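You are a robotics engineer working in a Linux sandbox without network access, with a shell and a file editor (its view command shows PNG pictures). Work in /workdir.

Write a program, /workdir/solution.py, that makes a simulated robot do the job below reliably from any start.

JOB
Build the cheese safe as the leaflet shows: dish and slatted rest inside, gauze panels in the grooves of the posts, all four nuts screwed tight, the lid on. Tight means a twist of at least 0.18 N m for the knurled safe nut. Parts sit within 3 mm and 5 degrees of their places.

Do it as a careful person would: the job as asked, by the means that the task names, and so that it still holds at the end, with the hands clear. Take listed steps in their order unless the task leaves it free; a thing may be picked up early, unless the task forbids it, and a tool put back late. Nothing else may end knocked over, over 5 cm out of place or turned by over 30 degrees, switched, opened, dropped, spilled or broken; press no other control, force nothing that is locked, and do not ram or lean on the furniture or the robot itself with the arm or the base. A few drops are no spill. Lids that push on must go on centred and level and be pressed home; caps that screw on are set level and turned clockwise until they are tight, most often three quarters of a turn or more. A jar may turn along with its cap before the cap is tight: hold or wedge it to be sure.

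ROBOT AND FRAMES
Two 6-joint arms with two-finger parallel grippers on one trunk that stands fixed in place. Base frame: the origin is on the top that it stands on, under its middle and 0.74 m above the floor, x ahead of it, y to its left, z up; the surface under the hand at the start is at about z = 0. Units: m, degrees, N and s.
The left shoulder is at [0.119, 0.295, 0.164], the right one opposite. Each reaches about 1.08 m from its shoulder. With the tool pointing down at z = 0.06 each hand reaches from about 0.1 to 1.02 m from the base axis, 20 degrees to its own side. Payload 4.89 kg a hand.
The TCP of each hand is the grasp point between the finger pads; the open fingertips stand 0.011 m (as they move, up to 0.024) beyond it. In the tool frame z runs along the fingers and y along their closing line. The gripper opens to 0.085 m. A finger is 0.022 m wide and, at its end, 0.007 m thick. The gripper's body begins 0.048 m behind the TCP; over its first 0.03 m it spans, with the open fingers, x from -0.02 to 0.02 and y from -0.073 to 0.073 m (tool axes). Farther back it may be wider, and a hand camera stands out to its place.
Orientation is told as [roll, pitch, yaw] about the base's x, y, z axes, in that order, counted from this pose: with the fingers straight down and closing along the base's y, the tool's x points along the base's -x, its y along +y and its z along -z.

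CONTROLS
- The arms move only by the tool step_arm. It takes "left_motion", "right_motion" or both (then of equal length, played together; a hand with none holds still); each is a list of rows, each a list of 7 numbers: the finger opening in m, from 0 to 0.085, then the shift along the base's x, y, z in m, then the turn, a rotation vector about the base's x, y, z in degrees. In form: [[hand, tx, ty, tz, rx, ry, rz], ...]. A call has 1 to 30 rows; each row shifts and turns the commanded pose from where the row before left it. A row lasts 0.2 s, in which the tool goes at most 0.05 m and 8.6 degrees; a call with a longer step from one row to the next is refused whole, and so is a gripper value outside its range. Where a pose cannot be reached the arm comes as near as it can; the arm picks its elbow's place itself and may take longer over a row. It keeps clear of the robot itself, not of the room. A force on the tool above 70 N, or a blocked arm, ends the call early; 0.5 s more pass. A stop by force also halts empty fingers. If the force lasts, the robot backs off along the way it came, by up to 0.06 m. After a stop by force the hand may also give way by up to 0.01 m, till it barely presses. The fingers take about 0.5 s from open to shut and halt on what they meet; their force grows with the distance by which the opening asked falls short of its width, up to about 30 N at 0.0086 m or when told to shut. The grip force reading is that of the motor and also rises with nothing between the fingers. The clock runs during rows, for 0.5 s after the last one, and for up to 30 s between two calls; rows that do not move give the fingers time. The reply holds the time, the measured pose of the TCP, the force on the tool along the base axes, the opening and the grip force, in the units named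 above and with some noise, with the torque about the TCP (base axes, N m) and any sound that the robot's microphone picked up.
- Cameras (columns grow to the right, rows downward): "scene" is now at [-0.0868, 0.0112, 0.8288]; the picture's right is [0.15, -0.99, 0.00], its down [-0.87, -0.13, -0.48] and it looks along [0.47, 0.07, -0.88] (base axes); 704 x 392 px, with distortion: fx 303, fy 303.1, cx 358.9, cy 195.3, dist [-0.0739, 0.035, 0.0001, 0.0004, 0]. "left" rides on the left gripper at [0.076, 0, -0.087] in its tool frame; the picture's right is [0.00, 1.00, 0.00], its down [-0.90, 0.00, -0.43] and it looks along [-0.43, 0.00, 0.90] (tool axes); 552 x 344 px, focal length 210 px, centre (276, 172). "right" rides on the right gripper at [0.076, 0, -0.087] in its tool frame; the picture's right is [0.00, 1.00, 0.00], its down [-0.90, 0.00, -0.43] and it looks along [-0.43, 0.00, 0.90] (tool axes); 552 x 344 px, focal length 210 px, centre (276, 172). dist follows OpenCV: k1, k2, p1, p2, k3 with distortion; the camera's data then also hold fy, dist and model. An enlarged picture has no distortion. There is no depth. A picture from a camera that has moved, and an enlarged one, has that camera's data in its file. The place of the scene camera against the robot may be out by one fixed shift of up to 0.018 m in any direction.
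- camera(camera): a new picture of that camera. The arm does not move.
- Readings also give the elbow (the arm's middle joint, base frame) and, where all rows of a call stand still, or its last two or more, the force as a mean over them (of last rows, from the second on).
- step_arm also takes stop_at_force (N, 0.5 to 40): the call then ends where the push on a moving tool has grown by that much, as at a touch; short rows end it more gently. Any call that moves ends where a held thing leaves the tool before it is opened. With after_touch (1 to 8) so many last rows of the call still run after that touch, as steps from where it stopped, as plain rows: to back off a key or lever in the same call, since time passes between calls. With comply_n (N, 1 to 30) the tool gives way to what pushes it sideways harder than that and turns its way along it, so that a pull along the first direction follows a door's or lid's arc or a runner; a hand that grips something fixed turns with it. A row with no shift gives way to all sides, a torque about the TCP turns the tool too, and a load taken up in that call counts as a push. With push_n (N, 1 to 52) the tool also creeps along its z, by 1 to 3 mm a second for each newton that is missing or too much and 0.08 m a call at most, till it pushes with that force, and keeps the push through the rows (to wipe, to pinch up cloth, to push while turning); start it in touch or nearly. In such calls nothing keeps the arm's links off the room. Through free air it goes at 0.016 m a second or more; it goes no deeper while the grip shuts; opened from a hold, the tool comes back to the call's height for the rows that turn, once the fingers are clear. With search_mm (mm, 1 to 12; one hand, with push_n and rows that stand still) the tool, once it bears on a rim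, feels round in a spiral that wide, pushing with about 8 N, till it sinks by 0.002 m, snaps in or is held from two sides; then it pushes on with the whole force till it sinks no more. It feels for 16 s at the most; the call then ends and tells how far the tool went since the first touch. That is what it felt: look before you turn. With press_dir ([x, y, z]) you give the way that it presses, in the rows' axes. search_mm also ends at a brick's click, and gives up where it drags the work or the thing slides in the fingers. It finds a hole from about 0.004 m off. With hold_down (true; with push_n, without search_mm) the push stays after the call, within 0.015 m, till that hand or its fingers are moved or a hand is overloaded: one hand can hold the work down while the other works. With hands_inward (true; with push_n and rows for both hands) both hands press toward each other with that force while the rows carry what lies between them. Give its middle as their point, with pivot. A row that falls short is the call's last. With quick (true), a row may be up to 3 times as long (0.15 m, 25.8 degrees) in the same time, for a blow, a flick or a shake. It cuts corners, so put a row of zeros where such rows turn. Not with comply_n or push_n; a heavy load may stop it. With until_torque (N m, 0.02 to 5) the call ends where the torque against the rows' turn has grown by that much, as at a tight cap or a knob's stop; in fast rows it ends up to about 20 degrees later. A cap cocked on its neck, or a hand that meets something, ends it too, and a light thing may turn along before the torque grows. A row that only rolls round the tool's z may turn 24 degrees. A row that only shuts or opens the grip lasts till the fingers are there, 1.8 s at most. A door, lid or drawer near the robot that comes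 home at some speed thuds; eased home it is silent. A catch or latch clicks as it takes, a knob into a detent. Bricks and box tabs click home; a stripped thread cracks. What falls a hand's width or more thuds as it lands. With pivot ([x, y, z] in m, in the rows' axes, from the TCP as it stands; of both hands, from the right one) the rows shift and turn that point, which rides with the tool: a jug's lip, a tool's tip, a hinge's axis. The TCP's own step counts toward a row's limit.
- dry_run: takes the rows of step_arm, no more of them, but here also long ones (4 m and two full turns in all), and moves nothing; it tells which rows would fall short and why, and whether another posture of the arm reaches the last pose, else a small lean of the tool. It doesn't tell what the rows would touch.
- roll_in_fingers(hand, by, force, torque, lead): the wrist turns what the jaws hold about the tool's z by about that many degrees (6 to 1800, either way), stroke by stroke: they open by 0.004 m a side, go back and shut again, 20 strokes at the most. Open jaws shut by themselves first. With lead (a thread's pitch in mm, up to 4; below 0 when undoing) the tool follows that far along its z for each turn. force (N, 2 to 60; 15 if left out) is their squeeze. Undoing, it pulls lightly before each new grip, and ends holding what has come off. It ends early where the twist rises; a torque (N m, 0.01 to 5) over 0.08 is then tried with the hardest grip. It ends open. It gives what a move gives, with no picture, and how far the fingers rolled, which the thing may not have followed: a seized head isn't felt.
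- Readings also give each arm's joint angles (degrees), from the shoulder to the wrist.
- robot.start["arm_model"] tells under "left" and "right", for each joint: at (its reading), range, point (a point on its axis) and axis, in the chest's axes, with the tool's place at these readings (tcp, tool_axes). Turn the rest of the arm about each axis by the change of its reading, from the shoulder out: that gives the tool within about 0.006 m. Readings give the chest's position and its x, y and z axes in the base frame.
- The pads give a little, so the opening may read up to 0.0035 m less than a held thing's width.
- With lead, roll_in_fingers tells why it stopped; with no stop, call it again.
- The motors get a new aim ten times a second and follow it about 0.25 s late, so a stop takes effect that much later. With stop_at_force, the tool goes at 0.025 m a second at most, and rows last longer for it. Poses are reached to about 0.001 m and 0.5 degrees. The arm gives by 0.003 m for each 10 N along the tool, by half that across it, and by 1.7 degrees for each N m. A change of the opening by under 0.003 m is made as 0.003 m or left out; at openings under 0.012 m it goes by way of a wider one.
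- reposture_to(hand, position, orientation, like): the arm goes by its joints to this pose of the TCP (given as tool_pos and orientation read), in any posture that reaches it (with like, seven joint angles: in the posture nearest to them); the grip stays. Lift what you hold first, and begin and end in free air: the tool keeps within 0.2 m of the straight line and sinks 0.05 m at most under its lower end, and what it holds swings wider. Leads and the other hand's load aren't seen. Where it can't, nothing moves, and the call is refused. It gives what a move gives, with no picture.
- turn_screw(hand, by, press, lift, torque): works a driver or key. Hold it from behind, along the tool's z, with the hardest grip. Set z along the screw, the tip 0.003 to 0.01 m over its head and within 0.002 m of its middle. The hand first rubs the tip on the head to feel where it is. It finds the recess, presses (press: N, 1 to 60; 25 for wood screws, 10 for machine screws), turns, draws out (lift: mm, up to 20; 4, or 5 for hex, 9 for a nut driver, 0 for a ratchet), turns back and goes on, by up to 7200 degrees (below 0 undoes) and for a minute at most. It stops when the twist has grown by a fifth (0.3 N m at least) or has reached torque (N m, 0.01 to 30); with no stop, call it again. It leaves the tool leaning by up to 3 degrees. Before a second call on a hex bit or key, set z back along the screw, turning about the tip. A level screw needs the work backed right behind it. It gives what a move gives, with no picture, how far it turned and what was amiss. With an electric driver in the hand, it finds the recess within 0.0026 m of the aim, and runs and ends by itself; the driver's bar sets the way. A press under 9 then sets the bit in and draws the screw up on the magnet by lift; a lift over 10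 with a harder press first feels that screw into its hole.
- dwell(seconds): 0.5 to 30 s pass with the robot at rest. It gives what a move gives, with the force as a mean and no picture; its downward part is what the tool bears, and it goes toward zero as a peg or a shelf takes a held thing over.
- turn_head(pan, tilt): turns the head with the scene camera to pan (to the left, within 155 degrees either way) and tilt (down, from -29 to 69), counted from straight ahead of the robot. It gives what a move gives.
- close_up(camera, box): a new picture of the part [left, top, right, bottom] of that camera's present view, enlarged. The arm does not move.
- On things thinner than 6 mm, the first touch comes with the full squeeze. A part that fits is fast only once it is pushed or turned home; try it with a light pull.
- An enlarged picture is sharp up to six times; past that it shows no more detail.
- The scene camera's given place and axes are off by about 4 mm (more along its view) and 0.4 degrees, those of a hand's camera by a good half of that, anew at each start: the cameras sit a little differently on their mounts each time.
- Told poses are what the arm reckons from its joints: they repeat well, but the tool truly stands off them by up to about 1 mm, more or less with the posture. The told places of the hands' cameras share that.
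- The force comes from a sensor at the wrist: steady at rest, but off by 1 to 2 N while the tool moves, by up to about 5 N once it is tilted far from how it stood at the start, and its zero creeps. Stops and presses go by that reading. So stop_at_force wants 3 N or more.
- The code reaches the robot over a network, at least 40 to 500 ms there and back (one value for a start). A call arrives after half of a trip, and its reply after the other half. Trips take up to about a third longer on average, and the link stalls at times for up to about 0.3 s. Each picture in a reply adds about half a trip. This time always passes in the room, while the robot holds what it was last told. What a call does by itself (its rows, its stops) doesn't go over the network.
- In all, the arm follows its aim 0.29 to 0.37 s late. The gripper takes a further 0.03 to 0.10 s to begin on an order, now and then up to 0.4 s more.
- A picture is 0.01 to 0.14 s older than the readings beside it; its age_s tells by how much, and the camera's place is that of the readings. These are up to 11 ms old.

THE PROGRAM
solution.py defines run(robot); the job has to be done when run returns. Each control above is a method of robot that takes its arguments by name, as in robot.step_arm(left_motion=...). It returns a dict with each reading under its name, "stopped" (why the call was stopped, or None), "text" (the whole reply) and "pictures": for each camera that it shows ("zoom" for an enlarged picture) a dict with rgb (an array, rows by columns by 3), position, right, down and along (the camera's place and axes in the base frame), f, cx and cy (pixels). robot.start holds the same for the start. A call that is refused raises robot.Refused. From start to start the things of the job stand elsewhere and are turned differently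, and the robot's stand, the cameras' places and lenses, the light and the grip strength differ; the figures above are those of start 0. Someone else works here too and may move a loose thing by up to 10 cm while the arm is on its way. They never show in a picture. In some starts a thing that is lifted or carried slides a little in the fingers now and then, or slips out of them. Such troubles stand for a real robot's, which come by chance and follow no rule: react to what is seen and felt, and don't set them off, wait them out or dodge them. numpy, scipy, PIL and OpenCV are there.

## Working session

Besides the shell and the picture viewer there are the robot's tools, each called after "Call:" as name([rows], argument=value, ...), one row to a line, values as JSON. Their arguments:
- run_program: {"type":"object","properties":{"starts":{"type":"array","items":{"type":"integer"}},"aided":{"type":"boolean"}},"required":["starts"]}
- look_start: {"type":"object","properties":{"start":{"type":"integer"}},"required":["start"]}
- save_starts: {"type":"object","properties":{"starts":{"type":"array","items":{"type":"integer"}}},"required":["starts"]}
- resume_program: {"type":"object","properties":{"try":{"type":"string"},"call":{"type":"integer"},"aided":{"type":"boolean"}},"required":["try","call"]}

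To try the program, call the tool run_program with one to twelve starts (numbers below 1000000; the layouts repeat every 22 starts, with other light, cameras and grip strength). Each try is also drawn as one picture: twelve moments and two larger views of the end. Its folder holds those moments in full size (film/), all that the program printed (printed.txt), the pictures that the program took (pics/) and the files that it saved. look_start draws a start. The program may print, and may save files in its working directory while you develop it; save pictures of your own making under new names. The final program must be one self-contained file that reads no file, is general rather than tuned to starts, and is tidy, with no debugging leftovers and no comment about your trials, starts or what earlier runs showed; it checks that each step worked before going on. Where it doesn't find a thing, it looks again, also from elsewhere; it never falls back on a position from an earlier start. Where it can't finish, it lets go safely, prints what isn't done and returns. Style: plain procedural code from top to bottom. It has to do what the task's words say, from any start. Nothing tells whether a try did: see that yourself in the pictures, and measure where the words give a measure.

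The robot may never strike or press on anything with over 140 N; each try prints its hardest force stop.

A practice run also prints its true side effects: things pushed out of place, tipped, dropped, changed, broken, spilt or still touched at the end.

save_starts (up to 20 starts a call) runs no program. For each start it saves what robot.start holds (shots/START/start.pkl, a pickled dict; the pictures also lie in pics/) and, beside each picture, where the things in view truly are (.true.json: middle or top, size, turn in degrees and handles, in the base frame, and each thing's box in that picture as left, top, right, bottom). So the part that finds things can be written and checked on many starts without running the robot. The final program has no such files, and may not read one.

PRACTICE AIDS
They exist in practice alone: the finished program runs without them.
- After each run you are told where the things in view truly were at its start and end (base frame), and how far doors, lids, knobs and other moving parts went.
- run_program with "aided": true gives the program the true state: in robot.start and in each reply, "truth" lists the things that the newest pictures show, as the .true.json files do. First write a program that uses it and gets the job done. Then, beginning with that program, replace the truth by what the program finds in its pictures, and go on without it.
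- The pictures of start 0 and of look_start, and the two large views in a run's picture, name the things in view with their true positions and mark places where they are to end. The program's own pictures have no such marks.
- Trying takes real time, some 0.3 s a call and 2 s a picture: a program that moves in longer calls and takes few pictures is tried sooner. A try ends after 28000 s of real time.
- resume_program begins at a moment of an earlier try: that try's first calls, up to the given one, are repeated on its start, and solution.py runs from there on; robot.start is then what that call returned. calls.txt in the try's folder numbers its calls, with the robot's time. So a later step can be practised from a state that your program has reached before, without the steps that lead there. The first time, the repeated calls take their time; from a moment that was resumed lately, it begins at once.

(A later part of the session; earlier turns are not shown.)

```bash
cd /workdir; cat src/c_arm.py
```

```text
# ---------------------------------------------------------------- the arms' shape and clearance

WRIST, OFFSET, UPPER, FORE, SHOULDER_Z = 0.2423, 0.134, 0.425, 0.392, 0.164
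ROLL_LIMIT, MARGIN = 171.0, 0.016
WATCH = {"left": (70, 60), "right": (-48, -60)}


def tip_reach(width):
    """How far the fingertips stand beyond the TCP at this opening."""
    return 0.0244 - 0.0572 * (1 - np.sqrt(1 - (width / 0.1144 - 0.087) ** 2))


def posture(hand, T):
    """Where the arm's joints stand for this tool pose, or None when it is out of reach."""
    side, foot = SIDE[hand], now["foot"][hand]
    wrist = T[:3, 3] - WRIST * T[:3, 2]
    span = np.hypot(*(wrist - foot)[:2])
    if span < OFFSET + 0.012:
        return None
    pan = np.arctan2(wrist[1] - foot[1], wrist[0] - foot[0]) + side * np.arcsin(OFFSET / span)
    out, across = np.array([np.cos(pan), np.sin(pan), 0]), np.array([-np.sin(pan), np.cos(pan), 0])
    link = np.cross(T[:3, 2], across)
    if np.linalg.norm(link) < 0.3:
        return None
    link = unit(link)
    heel = wrist - 0.1 * link
    r, h = (heel - foot) @ out, heel[2] - SHOULDER_Z
    reach = np.hypot(r, h)
    if not 0.15 < reach < 0.80:
        return None
    lift = np.arctan2(h, r) + np.arccos((UPPER ** 2 + reach ** 2 - FORE ** 2) / (2 * UPPER * reach))
    if not -15 < np.degrees(lift) < 170:
        return None
    shoulder = foot + SHOULDER_Z * Z
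    return {"pan": np.degrees(pan), "inward": -side * across, "shoulder": shoulder, "wrist": wrist, "heel": heel,
            "elbow": shoulder + UPPER * (np.cos(lift) * out + np.sin(lift) * Z),
            "roll": np.degrees(np.arctan2(-link @ T[:3, 1], -link @ T[:3, 0]))}


def beads(a, b, radius, count):
    """Spheres in a row, each as x, y, z and radius."""
    return np.c_[np.linspace(a, b, count), np.full(count, radius)]


def hand_spheres(width):
    tip, w = tip_reach(width), width / 2
    spheres = [beads((0, 0, -0.24), (0, 0, -0.12), 0.041, 6), beads((0, -0.02, -0.085), (0, 0.02, -0.085), 0.026, 3),
               beads((0, -0.008, -0.066), (0, 0.008, -0.066), 0.02, 2), beads((-0.045, 0, -0.103), (0.08, 0, -0.1), 0.021, 6)]
    for s in (-1, 1):
        for x in (-0.0075, 0, 0.0075):
            spheres.append(beads((x, s * (w + 0.0035), tip - 0.0035), (x, s * (w + 0.0035), tip - 0.009), 0.0037, 2))
        for x in (-0.005, 0.005):
            spheres.append(beads((x, s * (w + 0.0063), tip - 0.012), (x, s * (w + 0.0063), tip - 0.04), 0.0068, 5))
            spheres.append(beads((x, s * (w + 0.018), tip - 0.052), (x, s * (0.054 + 0.1 * w), -0.058 - 0.5 * w), 0.013, 4))
    return np.vstack(spheres)


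def moved(T, spheres):
    return np.c_[apply(T, spheres[:, :3]), spheres[:, 3]]


def arm_spheres(p):
    """The shoulder with the upper arm, and the rest of the arm up to the wrist."""
    s, e, n = p["shoulder"], p["elbow"], p["inward"]
    upper = [beads(s, s + 0.155 * n, 0.062, 7), beads(s + 0.138 * n, e + 0.138 * n, 0.052, 12),
             beads(s - 0.12 * Z, s - 0.04 * Z, 0.072, 3)]
    lower = [beads(e + 0.15 * n, e, 0.062, 4), beads(e, p["heel"] - 0.127 * n, 0.043, 12),
             beads(p["heel"] - 0.15 * n, p["heel"], 0.044, 5), beads(p["heel"], p["wrist"], 0.046, 4)]
    return np.vstack(upper), np.vstack(lower)


def part_spheres(kind):
    """Spheres that fill a part's solids."""
    spheres = []
    for solid in SHAPES[kind]["solids"]:
        radius = min(solid[3:6].min(), 0.012)
        half = solid[3:6] - radius
        axes = [np.linspace(-h, h, int(np.ceil(2 * h / 0.016)) + 1) for h in half]
        grid = np.stack(np.meshgrid(*axes), -1).reshape(-1, 3)
        if solid[6]:
            grid[:, :2] *= np.minimum(half[0] / (np.hypot(grid[:, :1], grid[:, 1:2]) + 1e-9), 1)
        spheres.append(np.c_[grid + solid[:3], np.full(len(grid), radius)])
    return np.vstack(spheres)


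def sphere_gap(a, b):
    return (np.linalg.norm(a[:, None, :3] - b[None, :, :3], axis=2) - a[:, 3:] - b[:, 3]).min()


def placed(solids, T):
    """Solids at a pose: their axes, middles, half sizes, and which of them are round."""
    return np.tile(T[:3, :3], (len(solids), 1, 1)), apply(T, solids[:, :3]), solids[:, 3:6], solids[:, 6] > 0


def solids_of(names):
    each = [placed(SHAPES[things[name]["kind"]]["solids"], things[name]["pose"]) for name in names]
    return [np.concatenate(column) for column in zip(placed(np.zeros((0, 7)), np.eye(4)), *each)]


def solid_gap(spheres, solids):
    axes, middle, half, is_round = solids
    if not len(middle):
        return 1.0
    local = np.abs((spheres[None, :, :3] - middle[:, None]) @ axes)
    local[is_round, :, 0] = np.hypot(local[is_round, :, 0], local[is_round, :, 1])
    local[is_round, :, 1] = -1
    out = local - half[:, None]
    return (np.linalg.norm(np.maximum(out, 0), axis=2) + np.minimum(out.max(2), 0) - spheres[:, 3]).min()


def clearance(hand, poses, width=None, ignore=(), load=True):
    """The least gap between the arm, with what it holds, and everything else, over these poses."""
    held = now["held"][hand]
    solids = solids_of([n for n in things if n not in ignore and n not in [h and h["name"] for h in now["held"].values()]])
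    mine = hand_spheres(now["width"][hand] if width is None else width)
    cargo = moved(held["pose"], part_spheres(things[held["name"]]["kind"])) if held and load else np.zeros((0, 4))
    other = OTHER[hand]
    others = moved(tool(other), hand_spheres(OPEN))
    if posture(other, tool(other)):
        others = np.vstack([others, *arm_spheres(posture(other, tool(other)))])
    least = 1.0
    for T in poses:
        p = posture(hand, T)
        if p is None or abs(p["roll"]) > ROLL_LIMIT:
            return -1.0
        upper, lower = arm_spheres(p)
        end = moved(T, np.vstack([mine, cargo]))
        everything = np.vstack([upper[:-3], lower, end])
        least = min(least, solid_gap(everything, solids), sphere_gap(end, upper) - 0.005,
                    sphere_gap(everything, others) - 0.02)
        if least < -0.02:
            break
    return least


# ---------------------------------------------------------------- moving

def take_in(reply):
    if "left_tool_pos" in reply:
        now["reply"] = reply
        for hand, held in now["held"].items():
            if held:
                things[held["name"]]["pose"] = tool(hand) @ held["pose"]
    return reply


def tool(hand):
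    reply = now["reply"]
    R = Rotation.from_euler("xyz", reply[hand + "_orientation"], degrees=True).as_matrix()
    return pose(reply[hand + "_tool_pos"], R @ DOWN)


def opening(hand):
    return now["reply"][hand + "_grip_width"]


def force(hand):
    return np.array(now["reply"][hand + "_force"])


def is_holding(hand):
    held = now["held"][hand]
    return held is not None and abs(opening(hand) + 0.0008 - held["width"]) < 0.0035


def rows_for(hand, poses):
    """The rows that take the tool through these poses, from where it stands."""
    return [[now["grip"][hand], *(B[:3, 3] - A[:3, 3]).tolist(), *turn_vector(B[:3, :3] @ A[:3, :3].T).tolist()]
            for A, B in zip([tool(hand)] + poses, poses)]


def send(hand, poses, still=2, **options):
    """Plays the poses as rows. Returns False when the call was stopped."""
    rows = rows_for(hand, poses) + [[now["grip"][hand], 0, 0, 0, 0, 0, 0]] * still
    for first in range(0, len(rows), 30):
        stopped = take_in(now["robot"].step_arm(**{hand + "_motion": rows[first:first + 30]}, **options))["stopped"]
        if now["held"][hand] and not is_holding(hand):
            name, now["held"][hand] = now["held"][hand]["name"], None
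            log("SLIP", name, state(hand), stopped and stopped[:60], now["reply"].get("sound"))
            raise Trouble("the %s slipped out of the fingers" % name)
        if stopped:
            log("STOP", stopped[:90] if "as was asked" in stopped else "HARD " + stopped, state(hand), now["reply"].get("sound") or "")
            return False
    return True


def paced(curve, step, angle, ease=True):
    """Poses along a curve on 0 to 1, at most this far apart, with a soft start and end."""
    marks = np.linspace(0, 1, 13)
    probes = [curve(t) for t in marks]
    cost = [max(d / step, a / angle, 1e-9) for d, a in (apart(A, B) for A, B in zip(probes, probes[1:]))]
    total = np.r_[0, np.cumsum(cost)]
    count = int(np.ceil(total[-1]))
    weights = [0.5] + [1.0] * (count - 1) + [0.5] if ease and total[-1] > 0.5 else [1.0] * count
    return [curve(t) for t in np.interp(np.cumsum(weights) / sum(weights) * total[-1], total, marks)]


def line(A, B, step=0.04, angle=7.5, ease=True):
    spin = turn_vector(B[:3, :3] @ A[:3, :3].T)
    return paced(lambda t: pose(A[:3, 3] + t * (B[:3, 3] - A[:3, 3]), turn(t * spin) @ A[:3, :3]), step, angle, ease)


def arc(hand, A, B):
    """The way from A to B round the arm's foot, turning the hand the way that its last joint allows."""
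    foot, ends = now["foot"][hand], []
    for T in (A, B):
        p = posture(hand, T)
        if p is None:
            return None
        upright = swing(T[:3, 2], -Z) @ T[:3, :3] @ DOWN
        guess = p["pan"] + p["roll"]
        yaw = guess + wrap(yaw_of(upright) - guess)
        x, y, _ = p["wrist"] - foot
        ends.append(np.r_[np.hypot(x, y), np.arctan2(y, x), T[2, 3], yaw, turn_vector(turn(-yaw * Z) @ T[:3, :3] @ DOWN)])

    def curve(t):
        v = ends[0] + t * (ends[1] - ends[0])
        R = turn(v[3] * Z) @ turn(v[4:]) @ DOWN
        place = foot + v[0] * np.array([np.cos(v[1]), np.sin(v[1]), 0]) + WRIST * R[:, 2]
        return pose((place[0], place[1], v[2]), R)
    return paced(curve, 0.045, 8.2)


def shortfall(hand, way, ends, enough):
    """By how much a way misses its margin; near a cramped end the margin is no wider than the room there."""
    worst, least = 0.0, min([0.009] + [room - 0.002 for _, room in ends])
    halves = [pose((P[:3, 3] + Q[:3, 3]) / 2, turn(turn_vector(Q[:3, :3] @ P[:3, :3].T) / 2) @ P[:3, :3]) for P, Q in zip(way, way[1:])]
    for T in way[::-1] + halves:
        margin = min([MARGIN] + [room - 0.002 + 0.25 * np.hypot(*(T - end)[:2, 3]) for end, room in ends])
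        room = clearance(hand, [T])
        worst = max(worst, margin - room if room > least else 1.0)
        if worst > enough:
            break
    return worst


def route(hand, goal, start=None):
    """The lowest clear way to the goal: up, across and down. None when there is none."""
    start = tool(hand) if start is None else start
    ends = [(T, clearance(hand, [T])) for T in (start, goal)]
    if ends[1][1] < 0:
        return None
    low = min(start[2, 3], goal[2, 3])
    heights = [(start[2, 3], goal[2, 3])] + [(max(z, start[2, 3]), max(z, goal[2, 3])) for z in np.arange(low + 0.04, 0.5, 0.04)]
    best = (MARGIN, None)
    for za, zb in heights:
        A, B = raised(start, za - start[2, 3]), raised(goal, zb - goal[2, 3])
        across = arc(hand, A, B)
        if across is not None:
            way = (line(start, A) if za > start[2, 3] else []) + across + (line(B, goal) if zb > goal[2, 3] else [])
            best = min(best, (shortfall(hand, [start] + way, ends, best[0]), way), key=lambda b: b[0])
            if best[0] <= 0:
                break
    return best[1]


def detour(hand, goal):
    """A way to the goal through a pose in the open, for where there is no plain one. None when there is none."""
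    for pan, (reach, height) in itertools.product((0, -25, 25), ((0.42, 0.3), (0.34, 0.16))):
        between = pose(now["foot"][hand] + turn(pan * Z) @ (reach, -SIDE[hand] * OFFSET, height), pointing(pan))
        second = route(hand, goal, between)
        first = second and route(hand, between)
        if first:
            return first + second
    return None


def is_taken(hand, way):
    """Whether the robot itself would take this way to its end."""
    way = way[::-1][::len(way) // 28 + 1][::-1]
    return "fall short" not in now["robot"].dry_run(**{hand + "_motion": rows_for(hand, way)})["text"]


def travel(hand, goal, way=None):
    way = way or route(hand, goal) or detour(hand, goal)
    if way is None:
        raise Trouble("the %s arm has no clear way" % hand)
    arrived = send(hand, way)
    distance, angle = apart(tool(hand), goal)
    if not arrived or distance > 0.006 or angle > 2.5:
        raise Trouble("the %s arm did not arrive" % hand)


def creep(hand, goal, step=0.001, limit=4.0):
    """Moves in a straight line. Returns False where the tool touched something on the way."""
    return send(hand, line(tool(hand), goal, step, 1.0, ease=False), stop_at_force=limit)


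def lift_clear(hand):
    """Raises the hand, and what it holds, straight up until it is free of everything."""
    heights = np.arange(0.035, 0.2, 0.02)
    rise = next((h for h in heights if clearance(hand, [raised(tool(hand), h)]) > 0.002), heights[0])
    creep(hand, raised(tool(hand), rise), 0.005, 15.0)


def straighten(hand):
    """Brings an arm that stands with its shoulder or elbow turned over into the posture that all ways are planned for."""
    for pan, reach, height in itertools.product((0, 25, -25, 50), (0.36, 0.26), (0.42, 0.5)):
        p = posture(hand, tool(hand))
        if p and np.linalg.norm(p["elbow"] - now["reply"][hand + "_elbow"]) < 0.1:
            return
        place = now["foot"][hand] + turn(pan * Z) @ (reach, -SIDE[hand] * OFFSET, height)
        like = [-SIDE[hand] * pan, 0, 0, 90, 90, 90, -SIDE[hand] * pan]
        try:
            take_in(now["robot"].reposture_to(hand=hand, position=place.tolist(), orientation=[0, 0, 0], like=like))
        except now["robot"].Refused:
            continue
    raise Trouble("the %s arm stands turned over" % hand)


def site():
    """The free ground between the trays, where both arms reach all of the safe."""
    return np.array([0.41, (things["rack"]["pose"][1, 3] + things["tray"]["pose"][1, 3]) / 2, 0])


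def park(hand):
    """Takes an arm out of the other's way; where it can, so that its camera watches the site from the side."""
    goals = [viewpoint(site() + 0.15 * Z, 0.44, yaw, 52) for yaw in WATCH[hand]]
    goals += [pose((0.5, site()[1] + SIDE[hand] * aside, 0.37), DOWN) for aside in (0.4, 0.35, 0.3, 0.25, 0.2, 0.15)]
    for goal in goals:
        way = clearance(hand, [goal]) > 0.015 and route(hand, goal)
        if way and is_taken(hand, way):
            return travel(hand, goal, way)


def work_with(hand):
    if now["working"] != hand:
        park(OTHER[hand])
        now["working"] = hand


def set_grip(hand, width):
    now["grip"][hand] = float(np.clip(width, 0, OPEN))
    send(hand, [], still=1)
    now["width"][hand] = opening(hand)


def begin(robot):
    things.clear()
    SHAPES["safe"] = SHAPES["base"]
    now.clear()
    now.update(robot=robot, reply=robot.start, held=dict.fromkeys(HANDS), grip=dict.fromkeys(HANDS, OPEN),
               width=dict.fromkeys(HANDS, OPEN), mount={hand: np.eye(4) for hand in HANDS}, built={}, working=None)
    now["first seen"] = {}
    chest = np.array(robot.start["chest position"]) * (1, 1, 0)
    now["foot"] = {hand: chest + robot.start["arm_model"][hand]["point"][0] for hand in HANDS}
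    note("mast", "mast", pose(chest - 0.02 * X))
    note("table", "table", np.eye(4))
```

```bash
cd /workdir; cat src/d_see.py
```

```text
# ---------------------------------------------------------------- pictures

CAMERA = pose((0.0755, 0, -0.0872), np.c_[(0, 1, 0), (-0.9026, 0, -0.4305), (-0.4305, 0, 0.9026)])
FOCAL, COLUMNS, ROWS = 210.3, 552, 344

# Colours as log brightness, log red over green and log green over blue, counted from the table's: middle and spread.
COLOURS = {
    "wood": ((-0.60, 0.24, 0.26), (0.60, 0.08, 0.14)),
    "green": ((-0.50, -0.22, 0.13), (0.65, 0.08, 0.13)),
    "white": ((-0.15, -0.02, -0.06), (0.40, 0.07, 0.09)),
    "brass": ((-1.05, 0.24, 0.68), (0.80, 0.15, 0.19)),
    "blue": ((-1.00, -0.65, -0.60), (0.80, 0.35, 0.28)),
}


def hand_solids():
    """Boxes round the fingers and the bodies of both grippers, as they stand."""
    each = []
    for hand in HANDS:
        w, tip = opening(hand) / 2, tip_reach(opening(hand))
        rows = [box(0, 0, 0.022, 0.042, -0.11, -0.047), cylinder(0, 0, 0.04, -0.28, -0.11)]
        for s in (-1, 1):
            rows += [box(0, s * (w + 0.0035), 0.012, 0.0043, tip - 0.04, tip + 0.001),
                     box(0, s * (w + 0.0065), 0.0095, 0.0075, tip - 0.04, tip - 0.004),
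                     box(0, s * (w + 0.015), 0.017, 0.018, tip - 0.062, tip - 0.036),
                     box(0, s * (w / 2 + 0.036), 0.021, w / 2 + 0.03, -0.1, tip - 0.052)]
        each.append(placed(np.array(rows), tool(hand)))
    return [np.concatenate(column) for column in zip(*each)]


def as_picture(hand, shot):
    return {"hand": hand, "told": pose(shot["position"], np.c_[shot["right"], shot["down"], shot["along"]]),
            "f": shot["f"], "centre": np.array([shot["cx"], shot["cy"]]) - 0.5, "hands": hand_solids(),
            "log": np.log(shot["rgb"].astype(np.float32) + 8), "blurred": {}}


def picture(hand, points=None, most=5.0):
    """A new picture from a hand's camera, enlarged as far as it still shows these points."""
    if points is not None:
        local = apply(inverse(tool(hand) @ CAMERA @ now["mount"][hand]), points)
        size = np.array([COLUMNS, ROWS])
        uv = np.clip(FOCAL * local[:, :2] / np.maximum(local[:, 2:], 0.02) + size / 2, 0, size)
        half = size / 2 * max(((uv.max(0) - uv.min(0)) / size).max(), 1 / most)
        if half[0] < 0.45 * COLUMNS:
            middle = np.clip((uv.max(0) + uv.min(0)) / 2, half, size - half)
            frame = [int(round(v)) for v in (*(middle - half), *(middle + half))]
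            return as_picture(hand, now["robot"].close_up(camera=hand, box=frame)["pictures"]["zoom"])
    return as_picture(hand, now["robot"].camera(camera=hand)["pictures"][hand])


def bounds(kind, T, margin):
    """The corners of a box round a part."""
    solids = SHAPES[kind]["solids"]
    low, high = (solids[:, :3] - solids[:, 3:6]).min(0) - margin, (solids[:, :3] + solids[:, 3:6]).max(0) + margin
    return apply(T, np.stack(np.meshgrid(*np.c_[low, high]), -1).reshape(-1, 3))


def middle_of(kind, T):
    return bounds(kind, T, 0).mean(0)


def size_of(kind):
    """The radius of a sphere round a part."""
    return np.linalg.norm(SHAPES[kind]["points"] - middle_of(kind, np.eye(4)), axis=1).max()


def viewpoint(target, distance, yaw, lean, above=0.25):
    """The tool pose from which the camera has the target at this distance, clear of the fingers."""
    R = pointing(yaw, lean)
    return pose(target - R @ apply(CAMERA, distance * unit([0, -above, 1])), R)


def camera_of(pic):
    return pic["told"] @ now["mount"][pic["hand"]]


def project(pic, points):
    local = apply(inverse(camera_of(pic)), points)
    return pic["f"] * local[..., :2] / np.maximum(local[..., 2:], 1e-3) + pic["centre"]


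def on_plane(pic, uv, z):
    """The points at height z that these pixels show."""
    C = camera_of(pic)
    uv = (np.asarray(uv, float) - pic["centre"]) / pic["f"]
    rays = np.concatenate([uv, np.ones_like(uv[..., :1])], -1) @ C[:3, :3].T
    return C[:3, 3] + rays * ((z - C[2, 3]) / np.minimum(rays[..., 2:], -1e-3))


def in_frame(uv, margin=2):
    return (uv[..., 0] > margin) & (uv[..., 0] < COLUMNS - 1 - margin) & (uv[..., 1] > margin) & (uv[..., 1] < ROWS - 1 - margin)


def sample(image, uv):
    return cv2.remap(image, uv.astype(np.float32), None, cv2.INTER_LINEAR, borderMode=cv2.BORDER_REPLICATE)


def blurred(pic, sigma):
    if sigma not in pic["blurred"]:
        pic["blurred"][sigma] = cv2.GaussianBlur(pic["log"], (0, 0), sigma)
    return pic["blurred"][sigma]


def first_hit(eye, points, solids):
    """For each point, the share of the way to it at which a ray from the eye first meets a solid; 1 where it meets none."""
    axes, middle, half, is_round = solids
    half = (half - 0.0006)[:, None]
    origin = (eye - middle)[:, None] @ axes
    ray = (points - eye)[None] @ axes + 1e-12
    near, far = np.minimum((-half - origin) / ray, (half - origin) / ray), np.maximum((-half - origin) / ray, (half - origin) / ray)
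    a, b = (ray[..., :2] ** 2).sum(2), (ray[..., :2] * origin[..., :2]).sum(2)
    root = b * b - a * ((origin[..., :2] ** 2).sum(2) - half[..., 0] ** 2)
    near[is_round, :, 0] = np.where(root > 0, (-b - np.sqrt(np.abs(root))) / a, 9)[is_round]
    far[is_round, :, 0] = ((-b + np.sqrt(np.abs(root))) / a)[is_round]
    near, far = near.max(2), far.min(2)
    return np.where((near < far) & (far > 0), near, 1.0).min(0, initial=1.0)


def hidden(eye, points, solids):
    """Which of these points the solids hide from the eye."""
    return first_hit(eye, points, solids) < 1


def obstacles(ignore):
    """The solids that may hide something."""
    return solids_of([name for name in things if name not in ignore and len(SHAPES[things[name]["kind"]]["points"])])


def in_sight(kind, T, pic, others, points):
    """Which points of a part are in the picture and not hidden by the part itself, the fingers or the others."""
    seen = in_frame(project(pic, points), 4)
    for solids in (placed(SHAPES[kind]["solids"], T), pic["hands"], others):
        seen[seen] = ~hidden(camera_of(pic)[:3, 3], points[seen], solids)
    return seen


# ---------------------------------------------------------------- fitting a part's edges

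def edges_in_view(kind, T, pic, others, keep=None):
    """The edge points of a part that this picture can show, and for each the direction across its edge."""
    model, eye = SHAPES[kind], camera_of(pic)[:3, 3]
    points, tangents = [model["points"]], [model["tangents"]]
    for x, y, radius, z0, z1 in model["barrels"]:
        to_eye = (apply(inverse(T), eye) - (x, y, 0)) * (1, 1, 0)
        lean = radius / max(np.linalg.norm(to_eye), radius * 1.01)
        heights = np.linspace(z0, z1, int(np.clip((z1 - z0) / 0.002, 3, 12)))
        for s in (-1, 1):
            rim = (x, y, 0) + radius * (lean * unit(to_eye) + s * np.sqrt(1 - lean ** 2) * np.cross(Z, unit(to_eye)))
            points.append(rim + heights[:, None] * Z)
            tangents.append(np.tile(Z, (len(heights), 1)))
    points, tangents = np.vstack(points), np.vstack(tangents)
    if keep is not None:
        points, tangents = points[keep(points)], tangents[keep(points)]
    points, tangents = apply(T, points), tangents @ T[:3, :3].T
    across = np.cross(unit(points - eye), tangents)
    seen = in_sight(kind, T, pic, others, points) & (np.linalg.norm(across, axis=1) > 0.12)
    return points[seen], unit(across[seen])


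def edge_profiles(pic, points, across, reach):
    """How strong an edge the picture shows at each offset from each point; also the offsets and a pixel's size."""
    eye = camera_of(pic)
    pixel = np.median((points - eye[:3, 3]) @ eye[:3, 2]) / pic["f"]
    sigma = 0.8 if reach < 14 * pixel else 1.6
    step = max(0.6 * sigma * pixel, reach / 45)
    count = int(np.ceil(max(reach, 3 * pixel) / step)) + 2
    offsets = np.arange(-count, count + 1) * step
    along = np.cross(across, unit(points - eye[:3, 3]))
    line_points = points[:, None] + offsets[None, :, None] * across[:, None]
    colour = sum(sample(blurred(pic, sigma), project(pic, line_points + k * pixel * along[:, None])) for k in (-1.5, 0, 1.5)) / 3
    slope = np.gradient(colour, axis=1) * (sigma + 0.8) * pixel / step
    brightness = slope.mean(2, keepdims=True)
    strength = np.sqrt(brightness[..., 0] ** 2 + 2 * ((slope - brightness) ** 2).sum(2))
    return strength * in_frame(project(pic, line_points)), offsets, pixel


def edge_peaks(strength, offsets, count=4):
    """The clearest few edges on each profile: their offsets, and weights from 0 to 1."""
    before, here, after = strength[:, :-2], strength[:, 1:-1], strength[:, 2:]
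    floor = np.percentile(strength, 30, axis=1)[:, None]
    height = np.where((here > before) & (here >= after), np.maximum(here - floor, 0), 0)
    where = offsets[1:-1] + 0.5 * (offsets[1] - offsets[0]) * (before - after) / np.minimum(before + after - 2 * here, -1e-9)
    best = np.argsort(-height, axis=1)[:, :count]
    height, where = np.take_along_axis(height, best, 1), np.take_along_axis(where, best, 1)
    return np.where(height > 0, where, 1.0), height ** 2 / (height ** 2 + 0.04 ** 2) * np.sqrt(height / (height[:, :1] + 1e-9))


def nudged(T, step, pivot):
    """The pose after a small shift and turn (radians) about the pivot."""
    R = Rotation.from_rotvec(step[3:6]).as_matrix()
    return pose(pivot + step[:3] + R @ (T[:3, 3] - pivot), R @ T[:3, :3])


def fit(kind, T, pics, slack, about=None, axes=None, ignore=(), keep=None, calibrate=False):
    """Fits a part's edges to the pictures. Returns its pose and the share of its edges that were found.

    slack says how far the first guess may be off: three shifts and three turns, along the given axes and about the
    given point. With calibrate, the camera's seat on its hand is fitted too.
    """
    others = obstacles(ignore)
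    pivot = middle_of(kind, T) if about is None else np.array(about)
    spread = np.kron(np.eye(2), np.eye(3) if axes is None else axes) * np.r_[slack[:3], np.radians(slack[3:])]
    spread = np.block([[spread, np.zeros((6, 6))],
                       [np.zeros((6, 6)), np.diag([0.003] * 3 + [0.006] * 3) * (1 if calibrate else 1e-4)]])
    hand, total, share = pics[0]["hand"], np.zeros(12), 0.0
    chance = np.random.default_rng(0)
    for stage, reach in enumerate((None, 0.005, 0.0025, 0.0015, 0.0015)):
        views = []
        for pic in pics:
            points, across = edges_in_view(kind, T, pic, others, keep)
            if len(points) >= 8:
                C = camera_of(pic)
                effect = np.c_[across, np.cross(points - pivot, across), -across @ C[:3, :3],
                               -np.cross(points - C[:3, 3], across) @ C[:3, :3]] @ spread
                views.append((pic, points, across, effect))
        if not views:
            return T, 0.0
        effect = np.vstack([view[3] for view in views])
        if stage == 0:
            reach = min(2.2 * np.percentile(np.linalg.norm(effect, axis=1), 90), 0.02)
            step = best_guess(views, reach, chance) if reach > 0.003 else np.zeros(12)
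        else:
            profiles = [edge_profiles(pic, points, across, reach) for pic, points, across, _ in views]
            peaks = [edge_peaks(strength, offsets) for strength, offsets, _ in profiles]
            where, weight = np.vstack([p[0] for p in peaks]), np.vstack([p[1] for p in peaks])
            pixel = np.concatenate([np.full(len(p[0]), p[2]) for p in profiles])
            tolerance = np.hypot(reach / 5, 0.6 * pixel)[:, None]
            step = np.zeros(12)
            for _ in range(6):
                match = weight * np.exp(-0.5 * ((where - (effect @ step)[:, None]) / tolerance) ** 2)
                belief = match / (match.sum(1, keepdims=True) + 0.15) / (3 * tolerance) ** 2
                step = np.linalg.solve(effect.T @ (belief.sum(1)[:, None] * effect) + np.eye(12),
                                       effect.T @ (belief * where).sum(1) - total)
            share = found_share(match.max(1), effect[:, :6])
        total += step
        T = nudged(T, spread[:6, :6] @ step[:6], pivot)
        pivot = pivot + spread[:3, :6] @ step[:6]
        if calibrate:
            now["mount"][hand] = now["mount"][hand] @ nudged(np.eye(4), spread[6:, 6:] @ step[6:], np.zeros(3))
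    return T, share


def found_share(found, effect):
    """The share of the edges that were found, marked down where those that fix one direction are missing."""
    floor = 4e-6 * np.eye(6)
    weakest = np.linalg.eigvals(np.linalg.solve(effect.T @ effect + floor, effect.T @ (found[:, None] * effect) + found.mean() * floor))
    now["weak"] = "%.2f %.2f %d" % (found.mean(), weakest.real.min(), len(found))  # dev
    return np.sqrt(found.mean() * max(weakest.real.min(), 0))


def best_guess(views, reach, chance):
    """Of many small changes of a pose, the one that lays most edge points on edges of the pictures."""
    tables = []
    for pic, points, across, effect in views:
        pick = slice(None, None, 1 + len(points) * len(views) // 260)
        strength, offsets, _ = edge_profiles(pic, points[pick], across[pick], reach)
        strength = np.maximum(strength - np.percentile(strength, 40, axis=1)[:, None], 0)
        tables.append((strength ** 2 / (strength ** 2 + 0.05 ** 2), offsets, effect[pick]))
    guesses = np.zeros((1, 12))
    for scatter, blur in ((1.0, 0.0012), (0.35, 0.0007), (0.12, 0.0004), (0.05, 0.0003)):
        guesses = np.vstack([guesses, guesses[chance.integers(len(guesses), size=2500)] + scatter * chance.normal(size=(2500, 12))])
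        score, count = 0.0, 0
        for table, offsets, effect in tables:
            step = offsets[1] - offsets[0]
            table = cv2.GaussianBlur(table.astype(np.float32), (0, 1), blur / step)
            index = np.clip(np.round((guesses @ effect.T - offsets[0]) / step).astype(int), 0, len(offsets) - 1)
            score, count = score + table[np.arange(len(table)), index].sum(1), count + len(table)
        guesses = guesses[np.argsort(-(score / count - 0.003 * (guesses ** 2).sum(1)))[:25]]
    return guesses[0]


# ---------------------------------------------------------------- finding a part on the table

def tints(pic):
    """The picture's colours, counted from the table's."""
    if "tints" not in pic:
        log = blurred(pic, 0.8)
        tint = np.dstack([log.mean(2), log[..., 0] - log[..., 1], log[..., 1] - log[..., 2]])
        if pic["f"] < 1.05 * FOCAL:
            places = on_plane(pic, np.dstack(np.meshgrid(np.arange(0, COLUMNS, 4), np.arange(0, ROWS, 4))), 0)
            near = tint[::4, ::4][(np.abs(places[..., 0] - 0.33) < 0.33) & (np.abs(places[..., 1] - 0.05) < 0.65)]
            warm = near[(near[:, 1] > 0.02) & (near[:, 2] > 0.04) & (near[:, 2] < 0.45)]
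            if len(warm) > 800:
                now["table", pic["hand"]] = np.median(warm[warm[:, 0] > np.percentile(warm[:, 0], 55)], axis=0)
        pic["tints"] = tint - np.float32(now.get(("table", pic["hand"]), (5.0, 0.17, 0.22)))
    return pic["tints"]


def likeness(pic, colour):
    middle, spread = COLOURS[colour]
    return np.exp(-0.5 * (((tints(pic) - middle) / spread) ** 2).sum(2)).astype(np.float32)


def depths(pic, solids):
    """For each pixel, how far ahead of the camera it meets these solids, up to a metre."""
    coarse = np.dstack(np.meshgrid(np.arange(2, COLUMNS, 4), np.arange(2, ROWS, 4)))
    ends = apply(camera_of(pic), np.dstack([(coarse - pic["centre"]) / pic["f"], np.ones(coarse.shape[:2])]))
    return cv2.resize(np.float32([first_hit(camera_of(pic)[:3, 3], row, solids) for row in ends]), (COLUMNS, ROWS))


def ground_grid(pic, area, z, cell):
    """Points of a level grid over the area, where they lie in the picture, and which of them it shows."""
    xs, ys = np.arange(area[0], area[1], cell), np.arange(area[2], area[3], cell)
    points = np.dstack([*np.meshgrid(xs, ys, indexing="ij"), np.full((len(xs), len(ys)), z)])
    uv = project(pic, points)
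    return points, uv, in_frame(uv) & (sample(depths(pic, pic["hands"]), uv) > 0.9)


def search(kind, pic, area, resting, yaws, count=3):
    """The likeliest poses of a part that rests in the area (x from, x to, y from, y to), from one picture."""
    model = SHAPES[kind]
    points, tangents = apply(resting, model["points"]), model["tangents"] @ resting[:3, :3].T
    face = apply(resting, model["faces"])
    top = face[:, 2].max()
    face = face[face[:, 2] > top - 0.001][:40]
    level = np.flatnonzero((np.abs(tangents[:, 2]) < 0.3) & (np.abs(points[:, 2] - top) < 0.002))
    pick = level[np.linspace(0, len(level) - 1, min(len(level), 90)).astype(int)]
    points, tangents = points[pick], tangents[pick]
    radius = np.hypot(points[:, 0], points[:, 1]).max()
    cell = np.clip(radius / 45, 0.001, 0.003)
    pad = int(radius / cell) + 3
    grid, uv, shown = ground_grid(pic, np.array(area) + np.array([-1, 1, -1, 1]) * pad * cell, top, cell)
    flat = cv2.GaussianBlur(sample(blurred(pic, 0.8), uv), (0, 0), 0.7)
    gx, gy = np.gradient(flat, axis=(0, 1))
    slopes = [np.linalg.norm(gx * np.cos(a) + gy * np.sin(a), axis=2) for a in np.radians(np.arange(12) * 15)]
    edges = []
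    for k in range(12):
        strength = np.maximum(slopes[k] - slopes[k - 6], 0) * shown
        edges.append(cv2.GaussianBlur(np.float32(strength / (strength + 0.05)), (0, 0), 0.9))
    paint = np.float32(sample(likeness(pic, model["colour"]), uv) * shown)
    size = np.array(shown.shape) - 2 * pad

    def gathered(maps, offsets):
        return sum(m[pad + i:pad + i + size[0], pad + j:pad + j + size[1]] for m, (i, j) in zip(maps, offsets)) / len(offsets)

    best, best_yaw = np.zeros(size, np.float32), np.zeros(size)
    for yaw in yaws:
        R = turn(yaw * Z)
        sector = np.round((np.degrees(np.arctan2(tangents[:, 1], tangents[:, 0])) + yaw + 90) / 15).astype(int) % 12
        score = gathered([edges[k] for k in sector], np.round((points @ R.T)[:, :2] / cell).astype(int))
        score = score * (0.1 + gathered([paint] * len(face), np.round((face @ R.T)[:, :2] / cell).astype(int)))
        best_yaw[score > best] = yaw
        best = np.maximum(best, score)
    found = []
    for _ in range(count):
        i, j = np.unravel_index(best.argmax(), best.shape)
        found.append(pose(grid[pad + i, pad + j] * (1, 1, 0), yaw=best_yaw[i, j]) @ resting)
        cv2.circle(best, (int(j), int(i)), int(0.015 / cell), 0, -1)
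    return found


def colour_share(kind, T, pic, ignore=()):
    """How much of the part's faces has its colour in the picture."""
    points = apply(T, SHAPES[kind]["faces"])
    points = points[in_sight(kind, T, pic, obstacles(ignore), points)]
    if len(points) < 5:
        return 0.0
    return np.mean(sample(likeness(pic, SHAPES[kind]["colour"]), project(pic, points)[None]) > 0.08)



# ---------------------------------------------------------------- finding a part that may lie any way up

LOOKS = Rotation.random(300, random_state=0).as_matrix()[:, 0]
LANDINGS = np.array([turn(vector) for vector in (0 * X, 180 * X, 90 * X, -90 * X, 90 * Y, -90 * Y)])


def probes(kind):
    """A few of a part's edge points with their tangents and of its face points, and from which directions each shows."""
    model = SHAPES[kind]
    pick, knurls = np.linspace(0, len(model["points"]) - 1, 70).astype(int), np.reshape(model.get("knurls", []), (-1, 3))
    points, body = np.vstack([model["points"][pick], knurls, model["faces"][:50]]), placed(model["solids"], np.eye(4))
    tangents = np.vstack([model["tangents"][pick], np.tile(Z, (len(knurls), 1))])
    shows = np.array([~hidden(look, points, body) for look in LOOKS])
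    return np.float32(points - middle_of(kind, np.eye(4))), np.float32(tangents), shows


def clues(pic, colour, depth, blur):
    """For each pixel: the direction of the edges near it as a doubled angle, the part's colour, and the known depth."""
    gy, gx = np.gradient(blurred(pic, max(0.8, blur / 3)), axis=(0, 1))
    xx, yy, xy = (cv2.GaussianBlur((a * b).sum(2), (0, 0), blur) for a, b in ((gx, gx), (gy, gy), (gx, gy)))
    strength = xx + yy + 0.004 / blur ** 2
    paint = cv2.GaussianBlur(np.float32(likeness(pic, colour) > 0.08), (0, 0), blur)
    return np.float32(np.dstack([(yy - xx) / strength, -2 * xy / strength, 2 * paint - 1, depth]))


def agreement(marks, turns, middles, pic, maps):
    """How well a picture bears out each of many poses of a part."""
    points, tangents, shows = marks
    C, edges = camera_of(pic), len(tangents)
    R, t = np.float32(C[:3, :3].T @ turns), np.float32(apply(inverse(C), middles))
    local = R @ points.T + t[:, :, None]
    rays = local[:, :2] / np.maximum(local[:, 2:], 0.02)
    found = sample(maps, pic["f"] * rays.transpose(0, 2, 1) + pic["centre"])
    seen = shows[(-(t[:, None] @ R)[:, 0] @ LOOKS.T).argmax(1)] & (local[:, 2] < found[..., 3] - 0.002)
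    seen &= in_frame(pic["f"] * rays.transpose(0, 2, 1) + pic["centre"])
    along = R @ tangents.T
    u, v = (along[:, :2] - rays[..., :edges] * along[:, 2:]).transpose(1, 0, 2)
    match = (found[:, :edges, 0] * (u * u - v * v) + found[:, :edges, 1] * 2 * u * v) / (u * u + v * v + 0.05)
    return (((match - 0.15) * seen[:, :edges]).sum(1) / (seen[:, :edges].sum(1) + 0.3 * edges)
            + 0.4 * (found[:, edges:, 2] * seen[:, edges:]).sum(1) / (seen[:, edges:].sum(1) + 15))


def hunt(kind, pics, place, radius, ignore):
    """The likeliest pose of a part that lies near a place, any way up, on the table or on the known things."""
    marks, chance = probes(kind), np.random.default_rng(0)
    solids = solids_of([name for name in things if name not in ignore and things[name]["kind"] != "cloth"])
    known = [np.minimum(depths(pic, solids), np.where(depths(pic, pic["hands"]) < 0.9, 0, 1)) for pic in pics]
    across = np.arange(-radius - 0.12, radius + 0.12, 0.005)
    ground = np.dstack([*np.meshgrid(place[0] + across, place[1] + across), np.zeros((len(across), len(across)))])
    floor = np.float32([100 * (1 - first_hit(place * (1, 1, 0) + 100 * Z, row, solids)) for row in ground])
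    size, number = size_of(kind), 30000
    lean = chance.normal(size=(number, 3)) * (1, 1, 0) * chance.choice((2, 8, 30), (number, 1))
    turns = turn(chance.uniform(0, 360, (number, 1)) * Z) @ turn(lean) @ LANDINGS[chance.integers(6, size=number)]
    middles = place + chance.uniform(-radius, radius, (number, 3))
    for stage, blur in enumerate((0.006, 0.006, 0.004, 0.004, 0.0025, 0.0025, 0.0015, 0.0015, 0.001)):
        blur = min(blur, size / 5)
        if stage:
            parent = np.r_[np.arange(len(turns)), chance.integers(len(turns), size=5000)]
            scatter = blur * chance.uniform(0.2, 1.5, (len(parent), 1)) * (np.arange(len(parent)) >= len(turns))[:, None]
            turns = turn(np.degrees(1.3 * scatter / size) * chance.normal(size=(len(parent), 3))) @ turns[parent]
            middles = middles[parent] + scatter * chance.normal(size=(len(parent), 3))
        spots = (turns @ marks[0].T).transpose(0, 2, 1)
        resting = (sample(floor, (spots[..., :2] + middles[:, None, :2] - place[:2] - across[0]) / 0.005) - spots[..., 2])
        middles[:, 2] = np.clip(middles[:, 2], np.percentile(resting, 90, axis=1) - 0.004, resting.max(1) + 0.01)
        score = 0
        for pic, depth in zip(pics, known):
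            maps = clues(pic, SHAPES[kind]["colour"], depth, max(blur * pic["f"] / np.linalg.norm(camera_of(pic)[:3, 3] - place), 1.0))
            score = score + agreement(marks, turns, middles, pic, maps)
        best = distinct(score, turns, middles, 1.5 * blur + 0.002, size, 240 // (stage + 1))
        turns, middles = turns[best], middles[best]
        now["hunt"] = score[best] / len(pics)  # dev
    return pose(middles[0], turns[0]) @ pose(-middle_of(kind, np.eye(4)))


def distinct(score, turns, middles, gap, size, count):
    """The numbers of the best poses, leaving out those that are close to a better one."""
    order, best = np.argsort(-score)[:3000], []
    features = np.c_[middles, size * turns[:, :, 2]]
    while len(order) and len(best) < count:
        best.append(order[0])
        order = order[np.linalg.norm(features[order] - features[order[0]], axis=1) > gap]
    return best
```

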